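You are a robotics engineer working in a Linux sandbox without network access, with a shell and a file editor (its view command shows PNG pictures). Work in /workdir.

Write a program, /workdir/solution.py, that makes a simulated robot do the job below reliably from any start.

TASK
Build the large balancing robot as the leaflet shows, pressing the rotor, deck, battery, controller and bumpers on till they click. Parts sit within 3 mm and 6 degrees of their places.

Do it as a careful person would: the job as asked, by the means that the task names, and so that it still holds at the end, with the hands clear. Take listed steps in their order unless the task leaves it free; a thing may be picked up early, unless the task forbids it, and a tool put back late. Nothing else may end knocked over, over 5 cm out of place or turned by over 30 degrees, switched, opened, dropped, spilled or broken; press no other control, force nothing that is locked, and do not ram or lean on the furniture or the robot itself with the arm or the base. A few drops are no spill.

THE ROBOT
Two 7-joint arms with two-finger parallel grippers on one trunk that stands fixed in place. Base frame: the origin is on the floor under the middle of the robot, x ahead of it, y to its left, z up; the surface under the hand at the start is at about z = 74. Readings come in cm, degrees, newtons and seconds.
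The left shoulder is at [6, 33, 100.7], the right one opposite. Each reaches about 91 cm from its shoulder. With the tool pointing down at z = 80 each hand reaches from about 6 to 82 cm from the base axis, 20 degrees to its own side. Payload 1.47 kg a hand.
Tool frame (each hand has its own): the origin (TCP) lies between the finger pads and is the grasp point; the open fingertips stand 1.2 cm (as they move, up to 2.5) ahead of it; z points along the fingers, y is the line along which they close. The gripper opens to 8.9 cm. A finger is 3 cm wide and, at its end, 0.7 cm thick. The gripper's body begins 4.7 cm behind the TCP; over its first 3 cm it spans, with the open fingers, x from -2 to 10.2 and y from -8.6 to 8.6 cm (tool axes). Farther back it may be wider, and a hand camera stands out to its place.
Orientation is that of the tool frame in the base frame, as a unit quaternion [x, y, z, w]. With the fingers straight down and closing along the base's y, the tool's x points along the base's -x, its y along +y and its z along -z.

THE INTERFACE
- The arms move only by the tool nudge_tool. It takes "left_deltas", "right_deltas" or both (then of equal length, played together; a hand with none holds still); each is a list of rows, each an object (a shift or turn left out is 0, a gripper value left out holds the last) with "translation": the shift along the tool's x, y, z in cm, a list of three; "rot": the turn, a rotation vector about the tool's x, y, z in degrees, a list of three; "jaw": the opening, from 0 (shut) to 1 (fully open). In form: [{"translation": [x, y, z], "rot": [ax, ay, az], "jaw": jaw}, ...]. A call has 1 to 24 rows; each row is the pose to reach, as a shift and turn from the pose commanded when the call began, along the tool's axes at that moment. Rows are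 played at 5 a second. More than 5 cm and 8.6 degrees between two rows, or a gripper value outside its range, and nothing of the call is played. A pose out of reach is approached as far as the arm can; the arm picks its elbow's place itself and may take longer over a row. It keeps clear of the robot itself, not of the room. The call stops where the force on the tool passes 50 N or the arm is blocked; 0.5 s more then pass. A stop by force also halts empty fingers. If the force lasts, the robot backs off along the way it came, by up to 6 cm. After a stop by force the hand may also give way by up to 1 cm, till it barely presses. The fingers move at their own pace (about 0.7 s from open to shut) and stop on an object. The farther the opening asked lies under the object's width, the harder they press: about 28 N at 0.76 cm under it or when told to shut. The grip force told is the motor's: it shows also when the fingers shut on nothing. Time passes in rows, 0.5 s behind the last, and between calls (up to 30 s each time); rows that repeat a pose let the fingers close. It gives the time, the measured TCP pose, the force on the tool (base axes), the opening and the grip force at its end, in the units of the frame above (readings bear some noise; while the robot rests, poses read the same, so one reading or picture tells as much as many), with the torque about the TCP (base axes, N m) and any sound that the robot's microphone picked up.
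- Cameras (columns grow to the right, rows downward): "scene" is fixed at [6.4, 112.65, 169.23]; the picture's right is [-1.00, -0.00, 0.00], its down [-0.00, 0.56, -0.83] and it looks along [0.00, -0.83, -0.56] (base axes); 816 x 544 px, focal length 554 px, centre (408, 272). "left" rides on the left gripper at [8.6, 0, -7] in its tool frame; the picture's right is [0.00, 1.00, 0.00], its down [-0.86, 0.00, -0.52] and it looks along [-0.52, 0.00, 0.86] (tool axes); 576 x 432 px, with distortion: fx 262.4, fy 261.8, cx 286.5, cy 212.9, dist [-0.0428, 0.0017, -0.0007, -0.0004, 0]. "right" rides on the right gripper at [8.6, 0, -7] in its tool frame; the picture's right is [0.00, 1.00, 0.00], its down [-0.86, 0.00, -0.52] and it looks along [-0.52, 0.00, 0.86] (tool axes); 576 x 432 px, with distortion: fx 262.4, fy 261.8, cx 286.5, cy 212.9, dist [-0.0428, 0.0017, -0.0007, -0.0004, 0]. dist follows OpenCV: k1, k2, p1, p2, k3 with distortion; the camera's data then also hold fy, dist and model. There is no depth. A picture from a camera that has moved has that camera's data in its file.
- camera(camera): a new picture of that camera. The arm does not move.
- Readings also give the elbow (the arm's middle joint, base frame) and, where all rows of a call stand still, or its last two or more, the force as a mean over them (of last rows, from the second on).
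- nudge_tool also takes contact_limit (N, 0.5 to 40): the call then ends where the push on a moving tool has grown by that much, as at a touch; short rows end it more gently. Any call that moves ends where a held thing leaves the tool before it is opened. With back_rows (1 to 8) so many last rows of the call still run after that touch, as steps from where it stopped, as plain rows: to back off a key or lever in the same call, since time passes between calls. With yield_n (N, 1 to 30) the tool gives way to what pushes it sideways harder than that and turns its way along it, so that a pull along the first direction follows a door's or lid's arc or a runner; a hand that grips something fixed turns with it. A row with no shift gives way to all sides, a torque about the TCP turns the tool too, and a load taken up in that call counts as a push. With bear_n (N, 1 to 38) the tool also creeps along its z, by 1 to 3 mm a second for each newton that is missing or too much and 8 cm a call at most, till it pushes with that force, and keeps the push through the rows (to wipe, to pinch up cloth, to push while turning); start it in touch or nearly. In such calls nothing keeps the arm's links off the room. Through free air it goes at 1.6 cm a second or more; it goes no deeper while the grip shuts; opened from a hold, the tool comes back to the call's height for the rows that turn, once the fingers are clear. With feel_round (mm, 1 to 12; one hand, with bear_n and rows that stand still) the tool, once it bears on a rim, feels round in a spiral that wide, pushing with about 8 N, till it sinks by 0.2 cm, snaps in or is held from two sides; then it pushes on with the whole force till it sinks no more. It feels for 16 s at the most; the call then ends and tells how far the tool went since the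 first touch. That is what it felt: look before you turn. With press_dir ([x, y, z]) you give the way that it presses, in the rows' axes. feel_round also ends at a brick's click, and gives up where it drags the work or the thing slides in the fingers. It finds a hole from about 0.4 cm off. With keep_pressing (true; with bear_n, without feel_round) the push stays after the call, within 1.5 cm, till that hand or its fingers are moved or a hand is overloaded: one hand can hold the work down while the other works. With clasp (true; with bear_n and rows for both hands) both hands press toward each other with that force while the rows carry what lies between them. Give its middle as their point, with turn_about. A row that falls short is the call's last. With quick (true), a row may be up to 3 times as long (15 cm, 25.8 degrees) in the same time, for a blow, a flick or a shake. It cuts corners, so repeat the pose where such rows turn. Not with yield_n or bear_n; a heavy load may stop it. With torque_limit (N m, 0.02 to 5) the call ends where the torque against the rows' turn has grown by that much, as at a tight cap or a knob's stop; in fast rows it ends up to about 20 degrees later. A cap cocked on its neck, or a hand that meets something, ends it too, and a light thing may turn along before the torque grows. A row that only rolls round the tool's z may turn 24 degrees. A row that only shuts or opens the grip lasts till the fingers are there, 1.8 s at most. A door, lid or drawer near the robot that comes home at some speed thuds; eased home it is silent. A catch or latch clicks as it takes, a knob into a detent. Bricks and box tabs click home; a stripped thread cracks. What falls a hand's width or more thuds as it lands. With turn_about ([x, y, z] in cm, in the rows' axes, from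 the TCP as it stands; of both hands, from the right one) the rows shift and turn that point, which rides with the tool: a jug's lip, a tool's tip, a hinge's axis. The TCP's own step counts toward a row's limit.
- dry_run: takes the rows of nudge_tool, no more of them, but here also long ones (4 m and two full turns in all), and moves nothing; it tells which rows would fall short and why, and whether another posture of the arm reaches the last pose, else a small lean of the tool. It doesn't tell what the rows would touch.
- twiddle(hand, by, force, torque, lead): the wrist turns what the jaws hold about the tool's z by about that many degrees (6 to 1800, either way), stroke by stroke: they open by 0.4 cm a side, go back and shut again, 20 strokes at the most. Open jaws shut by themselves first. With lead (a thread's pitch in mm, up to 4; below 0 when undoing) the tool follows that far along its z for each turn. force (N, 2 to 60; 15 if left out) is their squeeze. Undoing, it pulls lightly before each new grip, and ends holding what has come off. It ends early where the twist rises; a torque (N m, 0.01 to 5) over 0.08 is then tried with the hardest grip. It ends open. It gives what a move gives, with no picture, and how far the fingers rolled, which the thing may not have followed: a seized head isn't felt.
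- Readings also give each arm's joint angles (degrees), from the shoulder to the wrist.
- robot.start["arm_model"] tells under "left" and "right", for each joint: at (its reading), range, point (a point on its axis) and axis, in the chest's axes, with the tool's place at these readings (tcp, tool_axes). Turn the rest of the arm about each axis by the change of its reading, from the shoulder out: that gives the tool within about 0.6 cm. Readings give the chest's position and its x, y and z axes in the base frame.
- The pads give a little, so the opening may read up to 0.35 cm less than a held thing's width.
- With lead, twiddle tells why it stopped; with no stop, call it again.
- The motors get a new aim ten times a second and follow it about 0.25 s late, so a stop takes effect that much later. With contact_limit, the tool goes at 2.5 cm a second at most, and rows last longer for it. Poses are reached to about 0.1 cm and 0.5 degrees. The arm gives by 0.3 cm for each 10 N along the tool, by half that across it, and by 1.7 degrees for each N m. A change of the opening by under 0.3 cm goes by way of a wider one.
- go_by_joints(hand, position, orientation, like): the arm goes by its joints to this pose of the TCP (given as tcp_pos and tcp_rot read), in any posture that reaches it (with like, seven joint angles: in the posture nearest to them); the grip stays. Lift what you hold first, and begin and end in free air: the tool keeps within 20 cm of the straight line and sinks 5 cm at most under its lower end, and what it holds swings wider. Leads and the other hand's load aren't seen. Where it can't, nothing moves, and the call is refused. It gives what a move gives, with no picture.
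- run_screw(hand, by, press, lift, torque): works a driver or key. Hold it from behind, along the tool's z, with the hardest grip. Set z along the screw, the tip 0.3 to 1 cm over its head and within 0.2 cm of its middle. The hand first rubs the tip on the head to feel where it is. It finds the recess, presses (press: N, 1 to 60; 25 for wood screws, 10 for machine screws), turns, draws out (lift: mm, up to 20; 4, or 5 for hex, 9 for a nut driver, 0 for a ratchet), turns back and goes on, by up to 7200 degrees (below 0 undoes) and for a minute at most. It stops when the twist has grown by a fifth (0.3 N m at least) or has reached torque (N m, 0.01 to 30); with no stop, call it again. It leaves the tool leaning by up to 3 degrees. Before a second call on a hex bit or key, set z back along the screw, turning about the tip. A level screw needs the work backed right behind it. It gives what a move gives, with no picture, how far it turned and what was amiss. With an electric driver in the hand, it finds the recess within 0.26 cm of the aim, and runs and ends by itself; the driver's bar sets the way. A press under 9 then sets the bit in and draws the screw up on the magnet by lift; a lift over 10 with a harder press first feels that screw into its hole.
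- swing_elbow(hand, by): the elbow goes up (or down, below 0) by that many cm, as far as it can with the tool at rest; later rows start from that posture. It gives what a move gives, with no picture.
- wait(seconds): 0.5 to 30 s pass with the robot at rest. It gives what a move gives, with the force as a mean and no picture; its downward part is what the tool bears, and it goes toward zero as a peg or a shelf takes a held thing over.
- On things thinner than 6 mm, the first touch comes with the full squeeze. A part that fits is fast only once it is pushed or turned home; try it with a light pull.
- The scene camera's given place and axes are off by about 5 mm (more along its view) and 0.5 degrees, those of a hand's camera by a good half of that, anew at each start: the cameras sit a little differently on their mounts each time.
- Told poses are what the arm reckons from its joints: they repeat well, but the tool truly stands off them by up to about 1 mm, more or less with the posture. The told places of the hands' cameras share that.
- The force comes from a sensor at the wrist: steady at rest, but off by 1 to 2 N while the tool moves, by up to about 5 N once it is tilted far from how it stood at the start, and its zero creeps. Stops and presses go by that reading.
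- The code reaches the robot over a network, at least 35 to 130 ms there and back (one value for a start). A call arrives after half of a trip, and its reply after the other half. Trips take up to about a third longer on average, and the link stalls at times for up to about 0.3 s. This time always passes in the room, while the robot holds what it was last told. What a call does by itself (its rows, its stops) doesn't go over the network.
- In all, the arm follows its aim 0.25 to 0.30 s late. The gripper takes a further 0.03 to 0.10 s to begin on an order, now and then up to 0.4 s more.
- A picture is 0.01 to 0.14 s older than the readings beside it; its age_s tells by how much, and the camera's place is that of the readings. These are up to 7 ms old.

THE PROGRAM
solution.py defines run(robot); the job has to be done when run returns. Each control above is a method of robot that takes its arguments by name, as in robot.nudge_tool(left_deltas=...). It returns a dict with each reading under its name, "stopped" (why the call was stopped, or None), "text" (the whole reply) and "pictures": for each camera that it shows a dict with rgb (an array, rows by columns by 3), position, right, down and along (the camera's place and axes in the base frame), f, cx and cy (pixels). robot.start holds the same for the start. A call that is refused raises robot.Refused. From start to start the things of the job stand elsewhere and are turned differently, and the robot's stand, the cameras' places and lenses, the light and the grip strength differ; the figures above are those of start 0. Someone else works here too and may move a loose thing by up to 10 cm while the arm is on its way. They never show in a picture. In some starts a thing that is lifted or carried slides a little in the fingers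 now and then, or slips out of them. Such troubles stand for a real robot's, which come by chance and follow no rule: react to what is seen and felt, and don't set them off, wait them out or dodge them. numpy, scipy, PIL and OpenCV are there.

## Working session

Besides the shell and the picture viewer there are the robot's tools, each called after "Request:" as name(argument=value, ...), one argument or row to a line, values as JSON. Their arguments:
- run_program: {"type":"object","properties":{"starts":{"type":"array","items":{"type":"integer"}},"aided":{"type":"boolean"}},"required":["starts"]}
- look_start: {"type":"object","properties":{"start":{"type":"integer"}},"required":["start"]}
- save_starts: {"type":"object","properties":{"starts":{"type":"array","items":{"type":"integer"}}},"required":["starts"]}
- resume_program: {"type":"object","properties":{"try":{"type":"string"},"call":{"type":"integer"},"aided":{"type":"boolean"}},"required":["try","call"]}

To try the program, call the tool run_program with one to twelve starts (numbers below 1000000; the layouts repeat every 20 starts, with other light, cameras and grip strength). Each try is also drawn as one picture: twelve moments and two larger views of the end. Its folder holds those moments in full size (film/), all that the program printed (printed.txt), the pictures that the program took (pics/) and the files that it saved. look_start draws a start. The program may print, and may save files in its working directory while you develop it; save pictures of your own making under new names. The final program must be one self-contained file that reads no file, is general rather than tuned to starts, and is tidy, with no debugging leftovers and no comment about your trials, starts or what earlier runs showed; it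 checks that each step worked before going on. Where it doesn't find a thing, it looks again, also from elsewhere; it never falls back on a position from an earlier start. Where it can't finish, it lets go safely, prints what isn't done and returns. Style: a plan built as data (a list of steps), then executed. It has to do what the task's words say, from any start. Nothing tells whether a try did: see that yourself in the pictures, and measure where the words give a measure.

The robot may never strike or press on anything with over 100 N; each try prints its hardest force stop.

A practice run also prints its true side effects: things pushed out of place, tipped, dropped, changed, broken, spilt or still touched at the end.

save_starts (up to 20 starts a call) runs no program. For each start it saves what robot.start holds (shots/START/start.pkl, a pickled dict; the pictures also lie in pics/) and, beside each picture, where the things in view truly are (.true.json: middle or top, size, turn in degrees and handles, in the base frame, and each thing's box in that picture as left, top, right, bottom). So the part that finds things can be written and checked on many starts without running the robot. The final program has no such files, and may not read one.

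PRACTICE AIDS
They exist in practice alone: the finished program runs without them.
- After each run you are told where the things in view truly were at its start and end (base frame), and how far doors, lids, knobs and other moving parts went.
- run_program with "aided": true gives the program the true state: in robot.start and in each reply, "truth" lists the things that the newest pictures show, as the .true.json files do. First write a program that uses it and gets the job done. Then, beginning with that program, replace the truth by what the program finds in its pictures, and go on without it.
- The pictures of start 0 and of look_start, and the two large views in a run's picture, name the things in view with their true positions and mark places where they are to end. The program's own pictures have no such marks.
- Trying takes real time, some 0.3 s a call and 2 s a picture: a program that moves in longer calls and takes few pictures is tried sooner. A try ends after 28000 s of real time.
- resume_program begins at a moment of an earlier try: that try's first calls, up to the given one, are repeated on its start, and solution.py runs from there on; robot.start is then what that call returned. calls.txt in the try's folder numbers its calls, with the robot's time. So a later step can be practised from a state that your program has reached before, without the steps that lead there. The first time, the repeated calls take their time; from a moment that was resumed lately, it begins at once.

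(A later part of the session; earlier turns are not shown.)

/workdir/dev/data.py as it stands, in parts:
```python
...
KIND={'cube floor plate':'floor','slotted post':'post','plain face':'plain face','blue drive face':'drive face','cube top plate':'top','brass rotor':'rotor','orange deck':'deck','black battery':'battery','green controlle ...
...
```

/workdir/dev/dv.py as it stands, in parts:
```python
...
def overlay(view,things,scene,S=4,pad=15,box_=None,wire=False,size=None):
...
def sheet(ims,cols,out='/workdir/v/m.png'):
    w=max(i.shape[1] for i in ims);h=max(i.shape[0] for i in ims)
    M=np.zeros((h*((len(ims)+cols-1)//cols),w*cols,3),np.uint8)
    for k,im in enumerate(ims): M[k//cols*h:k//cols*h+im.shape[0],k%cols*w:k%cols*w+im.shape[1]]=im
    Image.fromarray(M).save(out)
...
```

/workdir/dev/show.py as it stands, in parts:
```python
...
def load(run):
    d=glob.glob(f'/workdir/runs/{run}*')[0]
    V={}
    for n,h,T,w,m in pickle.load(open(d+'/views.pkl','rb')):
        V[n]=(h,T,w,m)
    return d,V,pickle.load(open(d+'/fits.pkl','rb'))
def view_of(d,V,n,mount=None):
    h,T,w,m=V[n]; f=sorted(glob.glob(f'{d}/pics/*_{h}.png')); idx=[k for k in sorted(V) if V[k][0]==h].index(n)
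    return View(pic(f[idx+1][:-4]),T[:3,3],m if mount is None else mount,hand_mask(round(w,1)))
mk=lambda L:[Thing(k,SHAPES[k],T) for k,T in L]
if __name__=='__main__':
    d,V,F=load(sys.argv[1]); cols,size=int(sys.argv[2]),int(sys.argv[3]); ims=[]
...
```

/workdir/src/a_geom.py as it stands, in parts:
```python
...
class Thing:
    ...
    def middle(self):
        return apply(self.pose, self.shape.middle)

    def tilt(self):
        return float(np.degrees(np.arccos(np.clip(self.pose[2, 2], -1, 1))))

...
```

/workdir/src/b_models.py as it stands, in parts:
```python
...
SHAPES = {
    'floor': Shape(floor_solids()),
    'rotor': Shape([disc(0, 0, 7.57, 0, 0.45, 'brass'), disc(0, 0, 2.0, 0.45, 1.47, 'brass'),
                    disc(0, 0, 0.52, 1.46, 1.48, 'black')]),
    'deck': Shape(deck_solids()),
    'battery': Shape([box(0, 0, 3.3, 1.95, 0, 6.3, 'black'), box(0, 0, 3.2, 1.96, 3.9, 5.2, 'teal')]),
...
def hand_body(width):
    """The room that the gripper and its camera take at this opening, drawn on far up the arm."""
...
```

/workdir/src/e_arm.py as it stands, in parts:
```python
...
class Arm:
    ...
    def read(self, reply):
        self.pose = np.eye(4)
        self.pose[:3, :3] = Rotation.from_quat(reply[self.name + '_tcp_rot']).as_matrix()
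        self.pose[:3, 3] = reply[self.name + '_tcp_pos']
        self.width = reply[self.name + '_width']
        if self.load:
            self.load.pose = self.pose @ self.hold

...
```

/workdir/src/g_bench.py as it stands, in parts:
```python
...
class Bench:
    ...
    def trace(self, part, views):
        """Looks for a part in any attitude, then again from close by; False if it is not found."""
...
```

View /workdir/runs/017_start3/film.png

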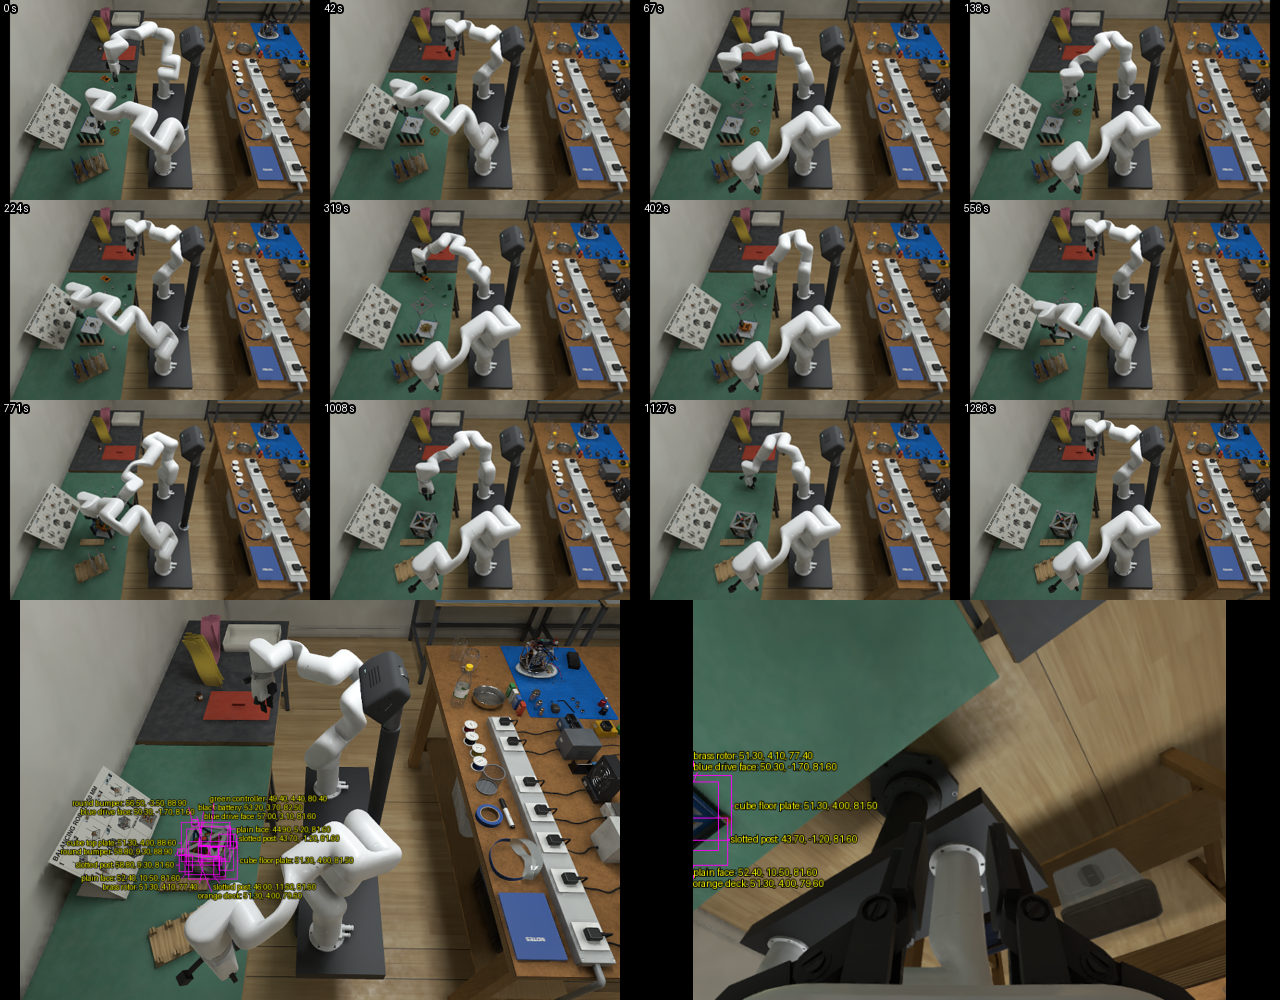

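```bash
cd /workdir; for s in 3 13 0; do echo == $s; grep -E "^== MOVE|^!!|LOCATE|SLID|END|REFUSED" runs/017_start$s/trace.txt | sed -E 's/from \([^)]*\) grip \([^)]*\)//; s/ (seat|spot) \(.*\) real/ \1 real/' | grep -vE "MOVE (rotor|deck|battery|controller|post)" | cut -c1-190; done
```

```text
== 3
== MOVE bumper left  w 2.19 spot real 275
     hold True 0.4s shares [0.47 0.62] SLID vs gripped [  1.11   0.02   0.32  -0.04 -30.11   0.01] foot [-0.22  0.03 -0.06]
!!  Setback the bumper may not stand upright
  LOCATE bumper share 0.72 (43.09 19.79 73.84 | 18.47 -3.73 3.64) middle [43.06 19.74 74.54] views [74, 76, 78, 80]
  LOCATE bumper share 0.72 (43.08 19.67 73.91 | -69.05 -1.32 2.03) middle [43.06 19.67 74.62] views [82, 84, 86, 88]
== MOVE floor left  w 3.58 spot real 396
     hold True 0.4s shares [0.66 0.73] SLID vs gripped [-0.14  0.02  0.17 -0.07  0.97  0.07] foot [-0.1   0.02  0.19]
== MOVE drive face left  w 0.3 seat real 843
!!  Setback the drive face does not seem to sit in its seat
  LOCATE drive face share 0.81 (50.22 -2.51 75.51 | 170.04 -0.13 0.36) middle [50.35 -1.82 81.56] views [310, 312, 314, 316]
  LOCATE drive face share 0.76 (50.22 -2.45 75.47 | 170.18 -0.03 0.20) middle [50.34 -1.77 81.52] views [318, 320, 322, 324]
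== MOVE drive face left  w 0.3 seat real 1025
== MOVE plain face left  w 0.3 seat real 1135
== MOVE plain face left  w 0.3 seat real 1251
== MOVE top right  w 2.5 seat real 1383
     hold True 2.4s shares [0.46 0.73] SLID vs gripped [-0.01  0.03  0.57 -0.12  0.03  1.34] foot [-0.01  0.03  0.57]
== MOVE bumper right  w 2.19 seat real 1466
== MOVE bumper right  w 2.19 seat real 1541
     hold True 0.4s shares [0.56 0.65] SLID vs gripped [  0.65   0.03   0.26  -0.04 -19.64   0.01] foot [-0.27  0.03  0.1 ]
!!  Setback the bumper has turned in the fingers
== MOVE bumper right  w 2.17 seat real 1570
     hold True 0.4s shares [0.62 0.75] SLID vs gripped [-0.57 -0.01 -0.43  0.01 29.15  0.  ] foot [ 0.84 -0.01 -0.65]
!!  Setback the bumper has turned in the fingers
== MOVE bumper right  w 2.17 spot real 1580
!!  Setback the bumper may not stand upright
  LOCATE bumper share 0.76 (47.97 -10.89 73.81 | -31.92 -1.19 -2.15) middle [ 47.97 -10.86  74.52] views [470, 472, 474, 476]
  LOCATE bumper share 0.78 (47.99 -10.78 73.85 | -34.71 0.50 4.82) middle [ 47.96 -10.83  74.56] views [478, 480, 482, 484]
== MOVE bumper left  w 2.19 seat real 1666
== MOVE bumper right  w 2.19 seat real 1729
     hold True 0.4s shares [0.54 0.65] SLID vs gripped [  1.18   0.02   0.21  -0.01 -29.32   0.  ] foot [-0.14  0.02 -0.15]
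!!  Setback the bumper has turned in the fingers
== MOVE bumper right  w 2.17 spot real 1753
     hold True 0.3s shares [0.57 0.79] SLID vs gripped [-0.83  0.    0.03 -0.   32.38 -0.  ] foot [ 0.56  0.   -0.28]
!!  Setback the bumper may not stand upright
  LOCATE bumper share 0.76 (47.97 -11.92 73.82 | 38.72 -0.05 0.02) middle [ 47.97 -11.92  74.53] views [528, 530, 532, 534]
  LOCATE bumper share 0.78 (47.99 -11.89 73.83 | 42.99 -2.15 -2.14) middle [ 47.96 -11.89  74.54] views [536, 538, 540, 542]
== MOVE bumper right  w 2.19 seat real 1860
== MOVE bumper left  w 2.19 seat real 1931
END real 2007 floor (51.29 4.05 73.96 | -100.21 0.10 0.15)
== 13
== MOVE bumper right  w 2.19 spot real 206
     hold True 1.3s shares [0.83 0.95] SLID vs gripped [ 0.06  0.03  0.25 -0.07 -0.73  0.02] foot [-0.07  0.04  0.24]
== MOVE drive face left  w 0.3 seat real 709
!!  Setback the drive face does not seem to sit in its seat
  LOCATE drive face share 0.74 (38.75 2.31 87.64 | -90.73 0.04 179.94) middle [39.41  2.31 81.58] views [253, 255, 257, 259]
  LOCATE drive face share 0.73 (38.71 2.27 75.50 | 89.00 -0.07 0.17) middle [39.39  2.26 81.54] views [261, 263, 265, 267]
== MOVE drive face left  w 0.3 seat real 887
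== MOVE plain face left  w 0.3 seat real 989
== MOVE plain face left  w 0.3 seat real 1105
== MOVE top right  w 2.5 seat real 1222
== MOVE bumper right  w 2.19 seat real 1328
     hold True 0.7s shares [0.73 0.83] SLID vs gripped [  0.94   0.03   0.46  -0.03 -31.52   0.01] foot [-0.41  0.03  0.08]
!!  Setback the bumper has turned in the fingers
== MOVE bumper right  w 2.17 spot real 1377
!!  Setback the bumper may not stand upright
  LOCATE bumper share 0.83 (45.48 -13.18 73.99 | -143.60 2.80 -0.84) middle [ 45.46 -13.2   74.7 ] views [393, 395, 397, 399]
  LOCATE bumper share 0.83 (45.52 -13.21 73.97 | -137.02 3.04 1.74) middle [ 45.47 -13.22  74.68] views [401, 403, 405, 407]
== MOVE bumper left  w 2.19 seat real 1487
     hold True 0.5s shares [0.67 0.86] SLID vs gripped [-0.61  0.03 -0.13 -0.05 19.7  -0.01] foot [ 0.28  0.03 -0.28]
!!  Setback the bumper has turned in the fingers
== MOVE bumper left  w 2.13 spot real 1547
!!  Setback the bumper may not stand upright
  LOCATE bumper share 0.80 (42.47 -13.08 74.00 | -143.65 1.60 -0.54) middle [ 42.46 -13.1   74.71] views [433, 435, 437, 439]
  LOCATE bumper share 0.84 (42.48 -13.09 73.96 | -147.54 0.12 1.92) middle [ 42.46 -13.07  74.67] views [441, 443, 445, 447]
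== MOVE bumper right  w 2.19 seat real 1642
== MOVE bumper right  w 2.19 seat real 1704
== MOVE bumper right  w 2.19 seat real 1766
== MOVE bumper left  w 2.19 seat real 1836
  #507 REFUSED go_by_joints {'hand': 'left', 'position': [19.914306883727097, -33.39696841189157, 93.01451964289825], 'orientation': [0.944185293445842, -0.32941483215015666, 1.7055686150322
!!  Setback the left arm did not get where it was sent
== MOVE bumper left  w 2.19 seat real 1839
     hold True 0.6s shares [0.58 0.67] SLID vs gripped [  0.51  -0.01   0.27   0.01 -19.63  -0.  ] foot [-0.37 -0.01  0.11]
!!  Setback the bumper has turned in the fingers
== MOVE bumper left  w 2.17 seat real 1872
     hold True 0.4s shares [0.62 0.73] SLID vs gripped [-0.54  0.05 -0.12 -0.07 19.52 -0.01] foot [ 0.4   0.05 -0.15]
!!  Setback the bumper has turned in the fingers
== MOVE bumper left  w 2.17 spot real 1882
== MOVE bumper left  w 2.19 seat real 1903
     hold True 0.6s shares [0.63 0.7 ] SLID vs gripped [  0.1   -0.     0.28   0.   -10.22  -0.  ] foot [-0.38 -0.    0.23]
!!  Setback the bumper has turned in the fingers
== MOVE bumper left  w 2.17 seat real 1932
END real 2005 floor (45.16 2.18 74.03 | 178.88 -0.02 0.16)
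== 0
     hold True 0.3s shares [0.62 0.71] SLID vs gripped [ 0.02  0.04 -0.08 -0.24  3.36  0.17] foot [ 0.38  0.07 -0.09]
     hold True 1.4s shares [0.86 0.97] SLID vs gripped [-0.03  0.01  1.3   0.02 -0.16  0.26] foot [-0.06  0.01  1.3 ]
== MOVE drive face left  w 0.3 seat real 694
!!  Setback the drive face does not seem to sit in its seat
  LOCATE drive face share 0.82 (52.35 -0.84 75.55 | 173.11 -0.19 0.15) middle [52.46 -0.17 81.6 ] views [245, 247, 249, 251]
  LOCATE drive face share 0.77 (46.38 -0.10 81.55 | 75.85 -89.86 97.42) middle [52.47 -0.15 81.55] views [253, 255, 257, 259]
== MOVE drive face left  w 0.3 seat real 845
== MOVE plain face left  w 0.3 seat real 945
== MOVE plain face left  w 0.3 seat real 1033
== MOVE top right  w 2.5 seat real 1148
== MOVE bumper right  w 2.19 seat real 1228
     hold True 0.3s shares [0.72 0.84] SLID vs gripped [ 0.15 -0.   -0.15 -0.    0.14  0.  ] foot [ 0.15 -0.   -0.15]
== MOVE bumper right  w 2.19 seat real 1328
== MOVE bumper right  w 2.19 seat real 1412
     hold True 0.6s shares [0.77 0.86] SLID vs gripped [ 0.18  0.06  0.16 -0.08 -9.45  0.01] foot [-0.26  0.06  0.13]
!!  Setback the bumper has turned in the fingers
== MOVE bumper right  w 2.16 seat real 1446
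     hold True 0.5s shares [0.62 0.87] SLID vs gripped [-0.05 -0.01 -0.91 -0.01 26.73 -0.  ] foot [ 1.26 -0.01 -1.11]
!!  Setback the bumper has turned in the fingers
== MOVE bumper right  w 2.16 spot real 1459
!!  Setback the bumper may not stand upright
  LOCATE bumper share 0.76 (37.66 5.69 73.97 | 92.44 -1.44 -6.03) middle [37.59  5.67 74.68] views [424, 426, 428, 430]
  LOCATE bumper share 0.68 (37.68 5.66 73.96 | 90.82 -1.01 -7.45) middle [37.59  5.64 74.66] views [432, 434, 436, 438]
== MOVE bumper left  w 2.19 seat real 1566
     hold True 0.4s shares [0.76 0.85] SLID vs gripped [  0.73   0.     0.1   -0.01 -19.35   0.  ] foot [-0.15  0.   -0.03]
!!  Setback the bumper has turned in the fingers
== MOVE bumper left  w 2.19 seat real 1604
     hold True 0.7s shares [0.52 0.86] SLID vs gripped [-0.95  0.01  0.08 -0.01 31.2  -0.  ] foot [ 0.42  0.01 -0.25]
!!  Setback the bumper has turned in the fingers
== MOVE bumper left  w 2.19 spot real 1622
     hold True 0.5s shares [0.49 0.77] SLID vs gripped [  0.59   0.     0.19  -0.   -19.72   0.  ] foot [-0.22  0.    0.16]
== MOVE bumper left  w 2.19 seat real 1653
== MOVE bumper right  w 2.19 spot real 1713
== MOVE bumper left  w 2.19 seat real 1755
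END real 1836 floor (53.07 5.70 74.08 | -96.54 0.14 0.11)
```

```bash
cd /workdir/dev; cat > hv.py <<'E'
# hold measurements of a run, offline
from show import *
def holds(run):
    d,V,F=load(run); H=pickle.load(open(d+'/holds.pkl','rb')); out=[]
    for h in H:
        vs=[]
        for k,(n,P) in enumerate(h['views']):
            v=view_of(d,V,n); v.pose=P; v.n=n; T,w=h['partner'] if k==0 else h['own']; v.others=[Thing('hand',hand_body(round(w,1)),T)]; vs.append(v)
        h['v']=vs; h['sc']=mk(h['scene']); h['run']=run; out.append(h)
    return out
if __name__=='__main__':
    ims=[]
    for run in sys.argv[3:]:
        for h in holds(run):
            if h['kind']==sys.argv[1] and np.abs(h['gripped'][2,2]+1)<0.001:
                v=h['v'][0]; t=Thing(h['kind'],SHAPES[h['kind']],v.tool@h['gripped'])
                im=np.ascontiguousarray(overlay(v,[t],h['sc']+[t],size=int(sys.argv[2]),pad=10)); cv2.putText(im,'%s %d'%(run[9:],v.n),(3,12),0,0.45,(255,255,255)); ims.append(im)
    sheet(ims[:18],6)
E
python hv.py bumper 240 017_start3 017_start0; python - <<'E'
import pickle
for s in (3,13,0):
    TR=pickle.load(open(f'/workdir/runs/017_start{s}/truth.pkl','rb')); last=None
    for n,L in TR:
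        fl=[t for t in L if t['name']=='cube floor plate']
        if not fl: continue
        f=fl[0]; P=sorted((round(t['centre'][0]),round(t['centre'][1]),round((t['yaw']-f['yaw']+45)%90-45,1)) for t in L if t['name']=='slotted post' and abs(t['centre'][2]-81.6)<0.12 and abs(((t['centre'][0]-f['centre'][0])**2+(t['centre'][1]-f['centre'][1])**2)**.5-9.19)<.3)
        if len(P)==4 and [p[2] for p in P]!=last: last=[p[2] for p in P]; print(s,n,f['yaw'],last)
print(L[0])
E
```

```text
3 278 -100.0 [0.0, 0.0, 0.0, 0.0]
3 302 -100.0 [0.0, 0.0, -1.0, 0.0]
3 303 -100.0 [-1.0, 0.0, -1.0, 0.0]
3 346 -100.0 [-1.0, 0.0, -5.0, -2.0]
3 347 -100.0 [-1.0, 0.0, -4.0, -1.0]
3 374 -100.0 [-4.0, 0.0, -4.0, -1.0]
3 402 -100.0 [-4.0, 0.0, -4.0, -2.0]
13 220 179.0 [0.0, 0.0, 0.0, 0.0]
13 245 179.0 [0.0, -2.0, 0.0, 0.0]
13 246 179.0 [0.0, -1.0, 0.0, 0.0]
13 247 179.0 [-2.0, 3.0, 0.0, 0.0]
13 287 179.0 [-1.0, 3.0, 0.0, 0.0]
13 290 179.0 [-1.0, 3.0, 1.0, 0.0]
13 316 179.0 [-1.0, 2.0, 1.0, 0.0]
13 317 179.0 [-1.0, 1.0, 1.0, 0.0]
13 341 179.0 [-1.0, 1.0, 2.0, 0.0]
13 342 179.0 [-1.0, 1.0, 1.0, 1.0]
13 483 179.0 [-1.0, 1.0, 2.0, 1.0]
13 547 179.0 [-1.0, 1.0, 1.0, 1.0]
0 213 -96.0 [0.0, 0.0, 0.0, -1.0]
0 310 -96.0 [-1.0, -1.0, 0.0, -1.0]
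0 359 -96.0 [-1.0, -1.0, 0.0, 0.0]
0 397 -96.0 [0.0, -1.0, 0.0, 0.0]
{'name': 'cube floor plate', 'centre': [53.1, 5.6, 81.5], 'size': [15.2, 15.2, 15.0], 'yaw': -96.0, 'tilt': 0, 'foot_top_z': [74.0, 89.0]}
```

View /workdir/v/m.png

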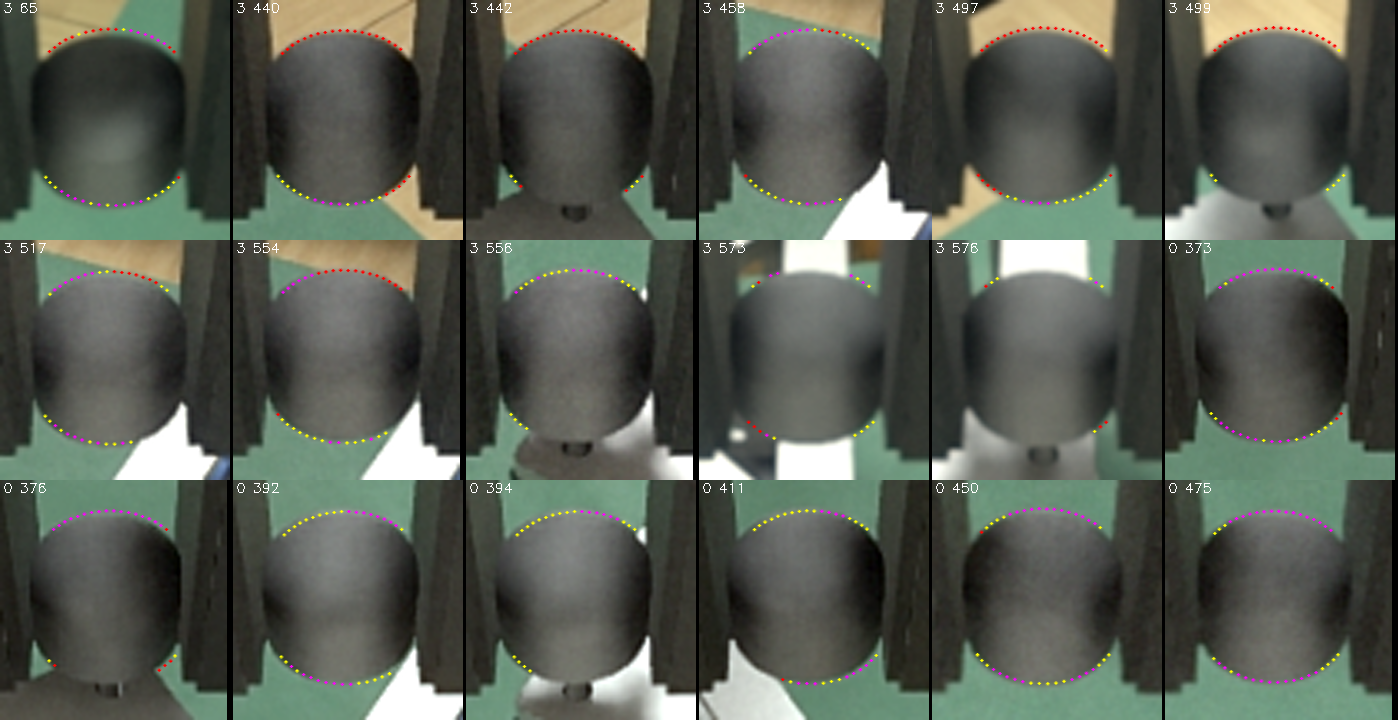

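```bash
cd /workdir/dev; cat > hv2.py <<'E'
from hv import *
from data import KIND
def true_offset(run,h,TR):
    v=h['v'][0]; t=Thing(h['kind'],SHAPES[h['kind']],v.tool@h['g0'])
    L=[x for n,LL in TR if n in [q.n for q in h['v']] for x in LL if KIND.get(x['name'])==h['kind']]
    if not L: return None
    x=min(L,key=lambda x:np.linalg.norm(x['centre']-t.middle()))
    return (x['centre']-t.middle())@v.tool[:3,:3],x['tilt']-t.tilt()
def annotated(run):
    H=holds(run); TR=pickle.load(open(glob.glob(f'/workdir/runs/{run}*')[0]+'/truth.pkl','rb'))
    tr=open(glob.glob(f'/workdir/runs/{run}*')[0]+'/trace.txt').read()
    picks=[int(m) for m in re.findall(r'#(\d+) . t=\d+ n=3 \S+ \S+ \S+ jaw 0.0',tr)]; lastp=None
    for h in H:
        p=max(q for q in picks if q<h['v'][0].n)
        if p!=lastp: g0=h['gripped']; lastp=p
        h['g0']=g0; h['pick']=p; h['true']=true_offset(run,h,TR)
    return H
if __name__=='__main__':
    np.set_printoptions(precision=2)
    for run in sys.argv[1:]:
        lastp=None
        for h in annotated(run):
            if h['pick']!=lastp: print('\n'+run[9:],h['kind'],end=' '); lastp=h['pick']
            print(h['v'][0].n,None if h['true'] is None else '%s %.0f'%h['true'],end=' | ')
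E
python hv2.py 017_start3 017_start13 017_start0 | cut -c1-200
```

```text
3 rotor 47 [0.1  0.04 0.01] -0 | 
3 bumper 65 [ 0.1   0.06 -0.07] -0 | 
3 floor 99 [-0.08  0.06 -0.11] -0 | 
3 rotor 116 [-0.04 -0.04 -0.08] -0 | 118 [-0.01 -0.1  -0.08] -0 | 
3 deck 137 [-0.04 -0.06 -0.04] -0 | 140 [-0.09 -0.07  0.02] -0 | 
3 battery 159 [ 0.02 -0.04 -0.12] -0 | 161 [ 0.02  0.01 -0.07] -0 | 
3 controller 179 [-0.02 -0.09 -0.1 ] 1 | 182 [ 0.02 -0.01 -0.14] 1 | 
3 post 202 [ 0.06  0.   -0.13] -0 | 204 [-0.01 -0.03 -0.05] 1 | 
3 post 225 [ 0.12  0.03 -0.05] -0 | 227 [ 0.02  0.01 -0.08] -0 | 
3 post 246 [ 0.04 -0.05 -0.04] 1 | 248 [ 0.04  0.03 -0.05] 1 | 
3 post 270 [ 0.19  0.   -0.09] -0 | 273 [ 0.08  0.   -0.04] -0 | 
3 drive face 295 [ 0.12  0.01 -0.05] 1 | 298 [ 0.09  0.02 -0.  ] -0 | 
3 drive face 339 [ 0.11 -0.05 -0.06] -0 | 342 [ 0.09  0.01 -0.02] -1 | 
3 plain face 365 [-0.19  0.05 -0.03] -0 | 369 [-0.24  0.04 -0.09] -1 | 
3 plain face 393 [-0.17  0.04 -0.07] -0 | 396 [-0.24  0.06 -0.06] -0 | 
3 top 419 [ 0.   -0.13  0.71] -0 | 422 [ 0.07 -0.06  0.69] -0 | 
3 bumper 440 [ 15.49 -14.2   19.45] -0 | 442 [ 15.47 -14.12  15.6 ] -0 | 
3 bumper 458 [ -5.   -26.48  19.44] -0 | 460 [18.2  -4.97 27.75] -20 | 462 [31.83 -5.67 14.37] -10 | 
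3 bumper 497 [-7.64 -4.41 19.5 ] -0 | 499 [-7.66 -4.25 15.45] -0 | 
3 bumper 517 [ 0.02 -0.05 -0.12] -0 | 519 [ 0.1  -0.02 -0.02] 0 | 
3 bumper 554 [-0.09 -0.13 -0.05] -0 | 556 [-0.04 -0.13 -0.03] -0 | 
3 bumper 573 [-0.02  0.03 -0.06] 1 | 576 [-0.02 -0.   -0.05] -0 | 
13 bumper 47 [ 0.02  0.09 -0.02] -0 | 
13 rotor 64 [-0.11  0.08 -0.08] -0 | 67 [-0.11  0.07 -0.04] -0 | 
13 deck 84 [ 0.04 -0.08 -0.04] -0 | 86 [ 0.07 -0.07 -0.03] -0 | 
13 battery 104 [ 0.08  0.01 -0.14] -0 | 107 [-0.09  0.05 -0.07] -0 | 
13 controller 124 [ 0.04  0.   -0.07] 1 | 126 [ 0.03 -0.02 -0.05] -0 | 
13 post 146 [0.06 0.06 0.01] -0 | 148 [0.08 0.   0.01] -0 | 
13 post 167 [ 0.07 -0.02 -0.05] 1 | 169 [0.03 0.05 0.02] -0 | 
13 post 189 [ 0.07 -0.08  0.15] -0 | 191 [ 0.06 -0.11  0.17] -0 | 
13 post 212 [0.03 0.07 0.04] -0 | 214 [0.   0.04 0.02] -0 | 
13 drive face 237 [ 0.1  -0.08  0.05] -0 | 241 [ 0.05 -0.04  0.02] -0 | 
13 drive face 281 [0.1  0.03 0.02] -0 | 284 [ 0.12  0.04 -0.02] -0 | 
13 plain face 307 [-0.24 -0.02  0.04] 1 | 310 [-0.2   0.06  0.01] 1 | 
13 plain face 335 [-0.18 -0.08  0.06] -0 | 338 [-0.23 -0.11 -0.05] -0 | 
13 top 358 [-0.1   0.09  0.13] -0 | 361 [-0.02 -0.02  0.07] 0 | 
13 bumper 380 [-0.01 -0.01  0.01] -0 | 382 [0.02 0.04 0.09] -0 | 385 [-0.03 -0.01  0.02] 1 | 
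13 bumper 420 [ 0.09  0.07 -0.01] -0 | 422 [ 0.06  0.03 -0.06] -0 | 425 [0.04 0.03 0.  ] -0 | 
13 bumper 459 [-0.1   0.03 -0.04] -0 | 461 [-0.07  0.05 -0.06] -0 | 
13 bumper 479 [11.28  6.53  5.39] -0 | 481 [11.27  6.57  1.25] -0 | 
13 bumper 497 [-0.06  0.06 -0.04] -0 | 499 [ 0.    0.01 -0.01] -0 | 
13 bumper 519 [ 6.44 11.28  5.28] -0 | 521 [ 4.1  11.12  7.7 ] -19 | 523 [-9.92 -1.08  5.6 ] -0 | 
13 bumper 540 [-11.14   6.53   5.29] -0 | 542 [ 9.77 -6.62  7.57] -11 | 544 [10.52 -6.58  3.59] -10 | 
0 rotor 47 [ 0.03 -0.02 -0.  ] -0 | 49 [-0.02 -0.08 -0.02] -0 | 
0 deck 67 [-0.02 -0.02 -0.13] -0 | 70 [ 0.   -0.01 -0.06] -0 | 
0 battery 89 [ 0.09 -0.   -0.04] -0 | 92 [ 0.15  0.01 -0.05] -0 | 
0 controller 115 [ 0.02 -0.05 -0.03] -0 | 117 [ 0.03 -0.01 -0.09] 1 | 
0 post 137 [ 0.07  0.02 -0.02] -0 | 139 [0.07 0.02 0.24] -0 | 
0 post 160 [-0.03 -0.05  1.23] -0 | 162 [-0.02 -0.04  1.22] -0 | 
0 post 185 [-0.   -0.06 -0.06] -0 | 187 [ 0.08  0.05 -0.03] -0 | 
0 post 207 [ 0.02  0.02 -0.03] -0 | 209 [ 0.    0.04 -0.05] -0 | 
0 drive face 230 [ 0.07 -0.01 -0.05] -0 | 233 [ 0.03  0.   -0.03] -0 | 
0 drive face 274 [ 0.4  -0.07 -0.05] -0 | 278 [ 0.39 -0.03  0.02] -0 | 
0 plain face 302 [-0.14  0.05 -0.04] -0 | 306 [-0.16 -0.02 -0.05] -0 | 
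0 plain face 329 [-0.16  0.11 -0.06] -0 | 332 [-0.12  0.09 -0.05] 1 | 
0 top 353 [-0.02  0.01  0.07] -0 | 355 [-0.06  0.02  0.17] -1 | 
0 bumper 373 [-25.27  14.59  19.39] -0 | 376 [-25.18  14.47  15.33] -0 | 
0 bumper 392 [-3.23 29.53 19.77] -0 | 394 [-3.05 29.66 15.92] -0 | 
0 bumper 411 [ 0.05 -0.01 -0.08] -0 | 413 [-0.02  0.06 -0.02] -0 | 415 [-0.01 -0.03 -0.04] -0 | 
0 bumper 450 [ 0.06  0.06 -0.01] -0 | 452 [ 0.07  0.03 -0.06] -0 | 454 [ 0.13 -0.    0.05] -0 | 457 [ 0.12 -0.04 -0.04] 0 | 
0 bumper 475 [ 0.09  0.07 -0.1 ] -0 | 477 [ 0.08  0.06 -0.09] -0 | 
0 bumper 494 [-0.02  0.02 -0.02] -0 | 
0 bumper 512 [ 0.03  0.03 -0.07] -0 | 514 [ 0.08  0.05 -0.01] -0 | 
```

```bash
cd /workdir; f(){ awk "/#$2 /,/#$3 /" runs/017_start$1/trace.txt | cut -c1-215; echo; }; f 3 294 309; f 3 338 352; f 3 368 378; f 13 240 250
```

```text
  #294 r t=627 joints -> [41.44, -17.48, 101.26] [  8 -34   5 149  36  48 112] Fz -0.1 w 8.89
  #295 l look
     fit floor x9 v1 share 0.78 (51.30 4.07 73.86 | -99.97 0.07 0.06) moved [ 0.04 -0.   -0.14  0.06  0.07  0.06]
  #296 r look
     fit floor x9 v1 share 0.81 (51.25 3.99 73.92 | -100.19 0.11 -0.06) moved [ 0.09 -0.04  0.06 -0.12  0.04 -0.22]
     hold True 3.4s shares [0.86 0.86]  vs gripped [ 0.09  0.03  0.11 -0.01 -0.04  0.18] foot [0.08 0.04 0.11]
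  #297 l t=634 n=7 [-0.08 -0.03  5.36] {'lim': 6} -> [50.11, -2.25, 100.52] F [-0.7, 0.4, -2.1] w 0.28
  #298 l look
     fit floor x9 v1 share 0.80 (51.27 4.07 73.83 | -100.01 0.08 0.07) moved [ 0.01 -0.03 -0.17  0.07  0.08 -0.04]
  #299 r look
     fit floor x9 v1 share 0.80 (51.26 3.96 73.92 | -100.20 0.13 -0.03) moved [ 0.11  0.01  0.09 -0.11  0.05 -0.19]
     hold True 3.8s shares [0.85 0.85]  vs gripped [ 0.09  0.03  0.12 -0.05 -0.18  0.3 ] foot [0.05 0.04 0.12]
  #300 l t=640 n=1 [-0.05  0.07  0.02] -> [50.02, -2.36, 100.46] F [-0.5, 0.5, -2.1] w 0.28
  #301 l t=641 n=1 [ 0.05 -0.02 -0.03] -> [50.14, -2.34, 100.46] F [-1.0, 0.6, -1.8] w 0.28
  #302 l t=644 n=13 [ 0.   -0.    1.16] {'lim': 4} -> [50.09, -2.3, 99.33] F [-0.8, 0.3, -2.0] w 0.28
  #303 l t=650 n=23 [ 0.04 -0.   10.83] {'lim': 6} -> [50.13, -2.34, 88.53] F [-0.5, 0.5, -1.9] w 0.28
  #304 l t=652 n=14 [ 0.   -0.    1.23] {'lim': 4} -> [50.12, -2.34, 87.94] F [-0.9, 0.7, -2.1] w 0.28 CONTACT row 11
  #305 l t=654 n=3 [0. 0. 0.] jaw 1.1 -> [50.18, -2.37, 87.94] F [-0.8, 0.2, 1.0] w 1.08
  #306 l t=655 n=5 [ 0.   -0.   -6.04] -> [50.15, -2.33, 93.99] F [-0.8, 0.5, -0.3] w 1.08
  #307 l look
     fit floor x10 v1 share 0.75 (51.26 4.04 73.90 | -99.98 -0.02 0.10) moved [ 0.03 -0.01 -0.1   0.1  -0.02  0.02]
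     fit drive face x1 v1 share 0.80 (50.05 -2.24 75.19 | 169.96 0.25 -0.57) moved [ 0.1  -0.1  -0.29 -0.59  0.16 -0.05]
!!  Setback the drive face does not seem to sit in its seat
  #308 l t=660 joints -> [32.09, 52.0, 105.97] [-35 -30  -1 130   0  81   1] Fz -0.2 w 1.08
  #309 r t=662 joints -> [50.22, -1.71, 103.99] [ 39  12  -4  90   1  78 134] Fz -0.2 w 8.89

  #338 r t=751 joints -> [40.2, 2.82, 101.19] [  32  -10   22  127  -31   46 -107] Fz 0.3 w 8.89
  #339 l look
     fit floor x10 v1 share 0.75 (51.34 4.10 73.85 | -99.94 -0.07 0.08) moved [-0.17 -0.03 -0.15  0.08 -0.07  0.22]
  #340 r look
     fit floor x10 v1 share 0.87 (51.31 4.09 73.92 | -100.19 -0.03 0.01) moved [ 0.02 -0.02  0.07 -0.07  0.03 -0.25]
     hold True 0.3s shares [0.91 0.91]  vs gripped [0.05 0.02 0.05 0.74 0.05 0.19] foot [ 0.06 -0.14  0.05]
  #341 l t=757 n=7 [-0.13  0.04  5.39] {'lim': 6} -> [57.74, 2.86, 100.52] F [-0.7, 0.3, -2.1] w 0.28
  #342 l look
     fit floor x10 v1 share 0.72 (51.32 4.11 73.84 | -99.97 -0.09 0.10) moved [-0.01 -0.02 -0.16  0.1  -0.09 -0.03]
  #343 r look
     fit floor x10 v1 share 0.88 (51.32 3.98 73.94 | -100.18 -0.04 0.02) moved [ 0.13  0.03  0.09 -0.07  0.05 -0.21]
     hold True 0.4s shares [0.92 0.92]  vs gripped [0.   0.04 0.08 0.64 0.17 0.03] foot [ 0.04 -0.1   0.08]
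  #344 l t=760 n=1 [-0.12  0.01  0.01] -> [57.76, 2.98, 100.56] F [-1.0, 0.2, -2.3] w 0.28
  #345 l t=763 n=14 [-0.   -0.    1.25] {'lim': 4} -> [57.76, 3.02, 99.27] F [-0.9, 0.6, -2.6] w 0.28
  #346 l t=768 n=23 [-0.02 -0.04 10.76] {'lim': 6} -> [57.77, 3.05, 88.44] F [-2.0, 0.4, -2.5] w 0.28
  #347 l t=771 n=13 [-0.   -0.    1.13] {'lim': 4} -> [57.76, 3.05, 87.92] F [-0.8, 0.1, -1.4] w 0.28 CONTACT row 11
  #348 l t=772 n=3 [0. 0. 0.] jaw 1.1 -> [57.75, 3.05, 87.92] F [-0.6, -0.1, 0.0] w 1.08
  #349 l t=774 n=5 [-0.    0.   -6.08] -> [57.78, 3.01, 94.05] F [-0.6, 0.2, -0.2] w 1.08
  #350 l look
     fit floor x11 v1 share 0.68 (51.27 4.13 73.79 | -99.94 -0.19 0.15) moved [-0.   -0.05 -0.21  0.15 -0.19  0.03]
     fit drive face x1 v1 share 0.73 (57.65 3.00 75.34 | -99.92 -0.02 0.03) moved [ 0.01 -0.02 -0.05 -0.12  0.17  0.02]
== MOVE plain face left from (49.04 30.58 75.12 | -62.21 0.01 0.03) grip (0.00 -0.00 10.94 | -0.00 0.00 180.00) w 0.3 seat (0.00 -6.50 1.58 | 0.00 0.00 0.00) real 1135
  #351 r t=779 joints -> [31.95, -52.08, 105.96] [-35 -31  -1 130   0  80   1] Fz -0.6 w 8.89
  #352 l t=781 joints -> [49.12, 30.46, 93.03] [ 12  -5  -9 129  -1  56 -58] Fz -0.1 w 1.08

  #368 l t=811 n=7 [-0.11 -0.    5.36] {'lim': 6} -> [44.96, 4.97, 99.08] F [-1.2, 0.2, -0.6] w 0.28
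  #369 l look
     fit floor x11 v1 share 0.78 (51.35 4.10 73.87 | -99.98 -0.19 0.12) moved [ 0.   -0.02 -0.13  0.12 -0.19 -0.12]
  #370 r look
     fit floor x11 v1 share 0.84 (51.36 3.98 73.91 | -100.15 -0.20 0.03) moved [ 0.11  0.03  0.05 -0.09 -0.01 -0.17]
     hold True 3.6s shares [0.73 0.73]  vs gripped [-0.27  0.03  0.1   0.01 -0.09  0.22] foot [-0.29  0.03  0.1 ]
  #371 l t=818 n=1 [-0.01  0.05  0.02] -> [44.84, 4.97, 99.06] F [-1.2, -0.1, -0.4] w 0.28
  #372 l t=819 n=1 [-0.01 -0.08  0.  ] -> [44.95, 4.98, 99.01] F [-1.3, 0.1, -0.4] w 0.28
  #373 l t=822 n=13 [-0.   -0.    1.15] {'lim': 4} -> [44.93, 4.98, 97.88] F [-0.7, -0.2, -0.7] w 0.28
  #374 l t=827 n=23 [-0.02 -0.04 10.82] {'lim': 6} -> [44.92, 4.94, 87.04] F [-1.4, 0.1, -0.2] w 0.28
  #375 l t=830 n=13 [-0.   -0.    1.18] {'lim': 4} -> [44.92, 4.9, 86.44] F [-1.4, 0.0, 0.2] w 0.28 CONTACT row 11
  #376 l t=831 n=3 [0. 0. 0.] jaw 1.1 -> [44.92, 4.9, 86.44] F [-1.0, 0.2, 0.0] w 1.08
  #377 l t=833 n=5 [ 0.    0.   -7.52] -> [44.97, 4.99, 93.98] F [-0.9, 0.1, 0.0] w 1.08
  #378 l look

  #240 l t=513 n=7 [0.03 0.01 5.27] {'lim': 6} -> [38.76, 2.29, 100.36] F [0.5, 0.0, -2.3] w 0.28
  #241 l look
     fit floor x9 v1 share 0.83 (45.20 2.29 73.85 | 179.02 -0.11 -0.03) moved [-0.01 -0.04 -0.15 -0.03 -0.11 -0.04]
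  #242 r look
     fit floor x9 v1 share 0.71 (45.33 2.25 73.91 | 179.13 -0.03 0.09) moved [-0.13  0.04  0.06  0.12  0.07  0.11]
     hold True 4.0s shares [0.84 0.84]  vs gripped [-0.06  0.07  0.1   0.03  0.24 -0.03] foot [-0.01  0.06  0.1 ]
  #243 l t=520 n=1 [ 0.02 -0.04  0.  ] {'lim': 6} -> [38.78, 2.25, 100.45] F [0.7, -0.2, -2.2] w 0.28
  #244 l t=523 n=15 [ 0.01 -0.01  1.31] {'lim': 4} -> [38.81, 2.27, 99.07] F [0.7, -0.1, -2.2] w 0.28
  #245 l t=528 n=23 [ 0.11 -0.08 10.73] {'lim': 6} -> [38.76, 2.22, 88.33] F [0.6, -0.3, -2.4] w 0.28
  #246 l t=531 n=13 [ 0.01 -0.01  1.19] {'lim': 4} -> [38.75, 2.21, 87.82] F [0.4, 0.0, -2.0] w 0.28 CONTACT row 10
  #247 l t=532 n=3 [0. 0. 0.] jaw 1.1 -> [38.72, 2.18, 87.83] F [-1.1, -0.8, 0.2] w 1.08
  #248 l t=534 n=5 [-0.    0.   -6.26] -> [38.78, 2.18, 94.06] F [0.2, -0.4, -0.2] w 1.08
  #249 l look
     fit floor x10 v1 share 0.83 (45.20 2.29 73.87 | 179.07 -0.10 -0.02) moved [-0.   -0.   -0.13 -0.02 -0.1   0.04]
     fit drive face x1 v1 share 0.76 (38.77 2.55 75.03 | 89.23 0.39 -0.10) moved [ 0.16 -0.06 -0.43 -0.21  0.41  0.16]
!!  Setback the drive face does not seem to sit in its seat
  #250 r t=539 joints -> [31.96, -52.05, 105.99] [-35 -31  -1 130   0  80   0] Fz 0.4 w 8.89
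```

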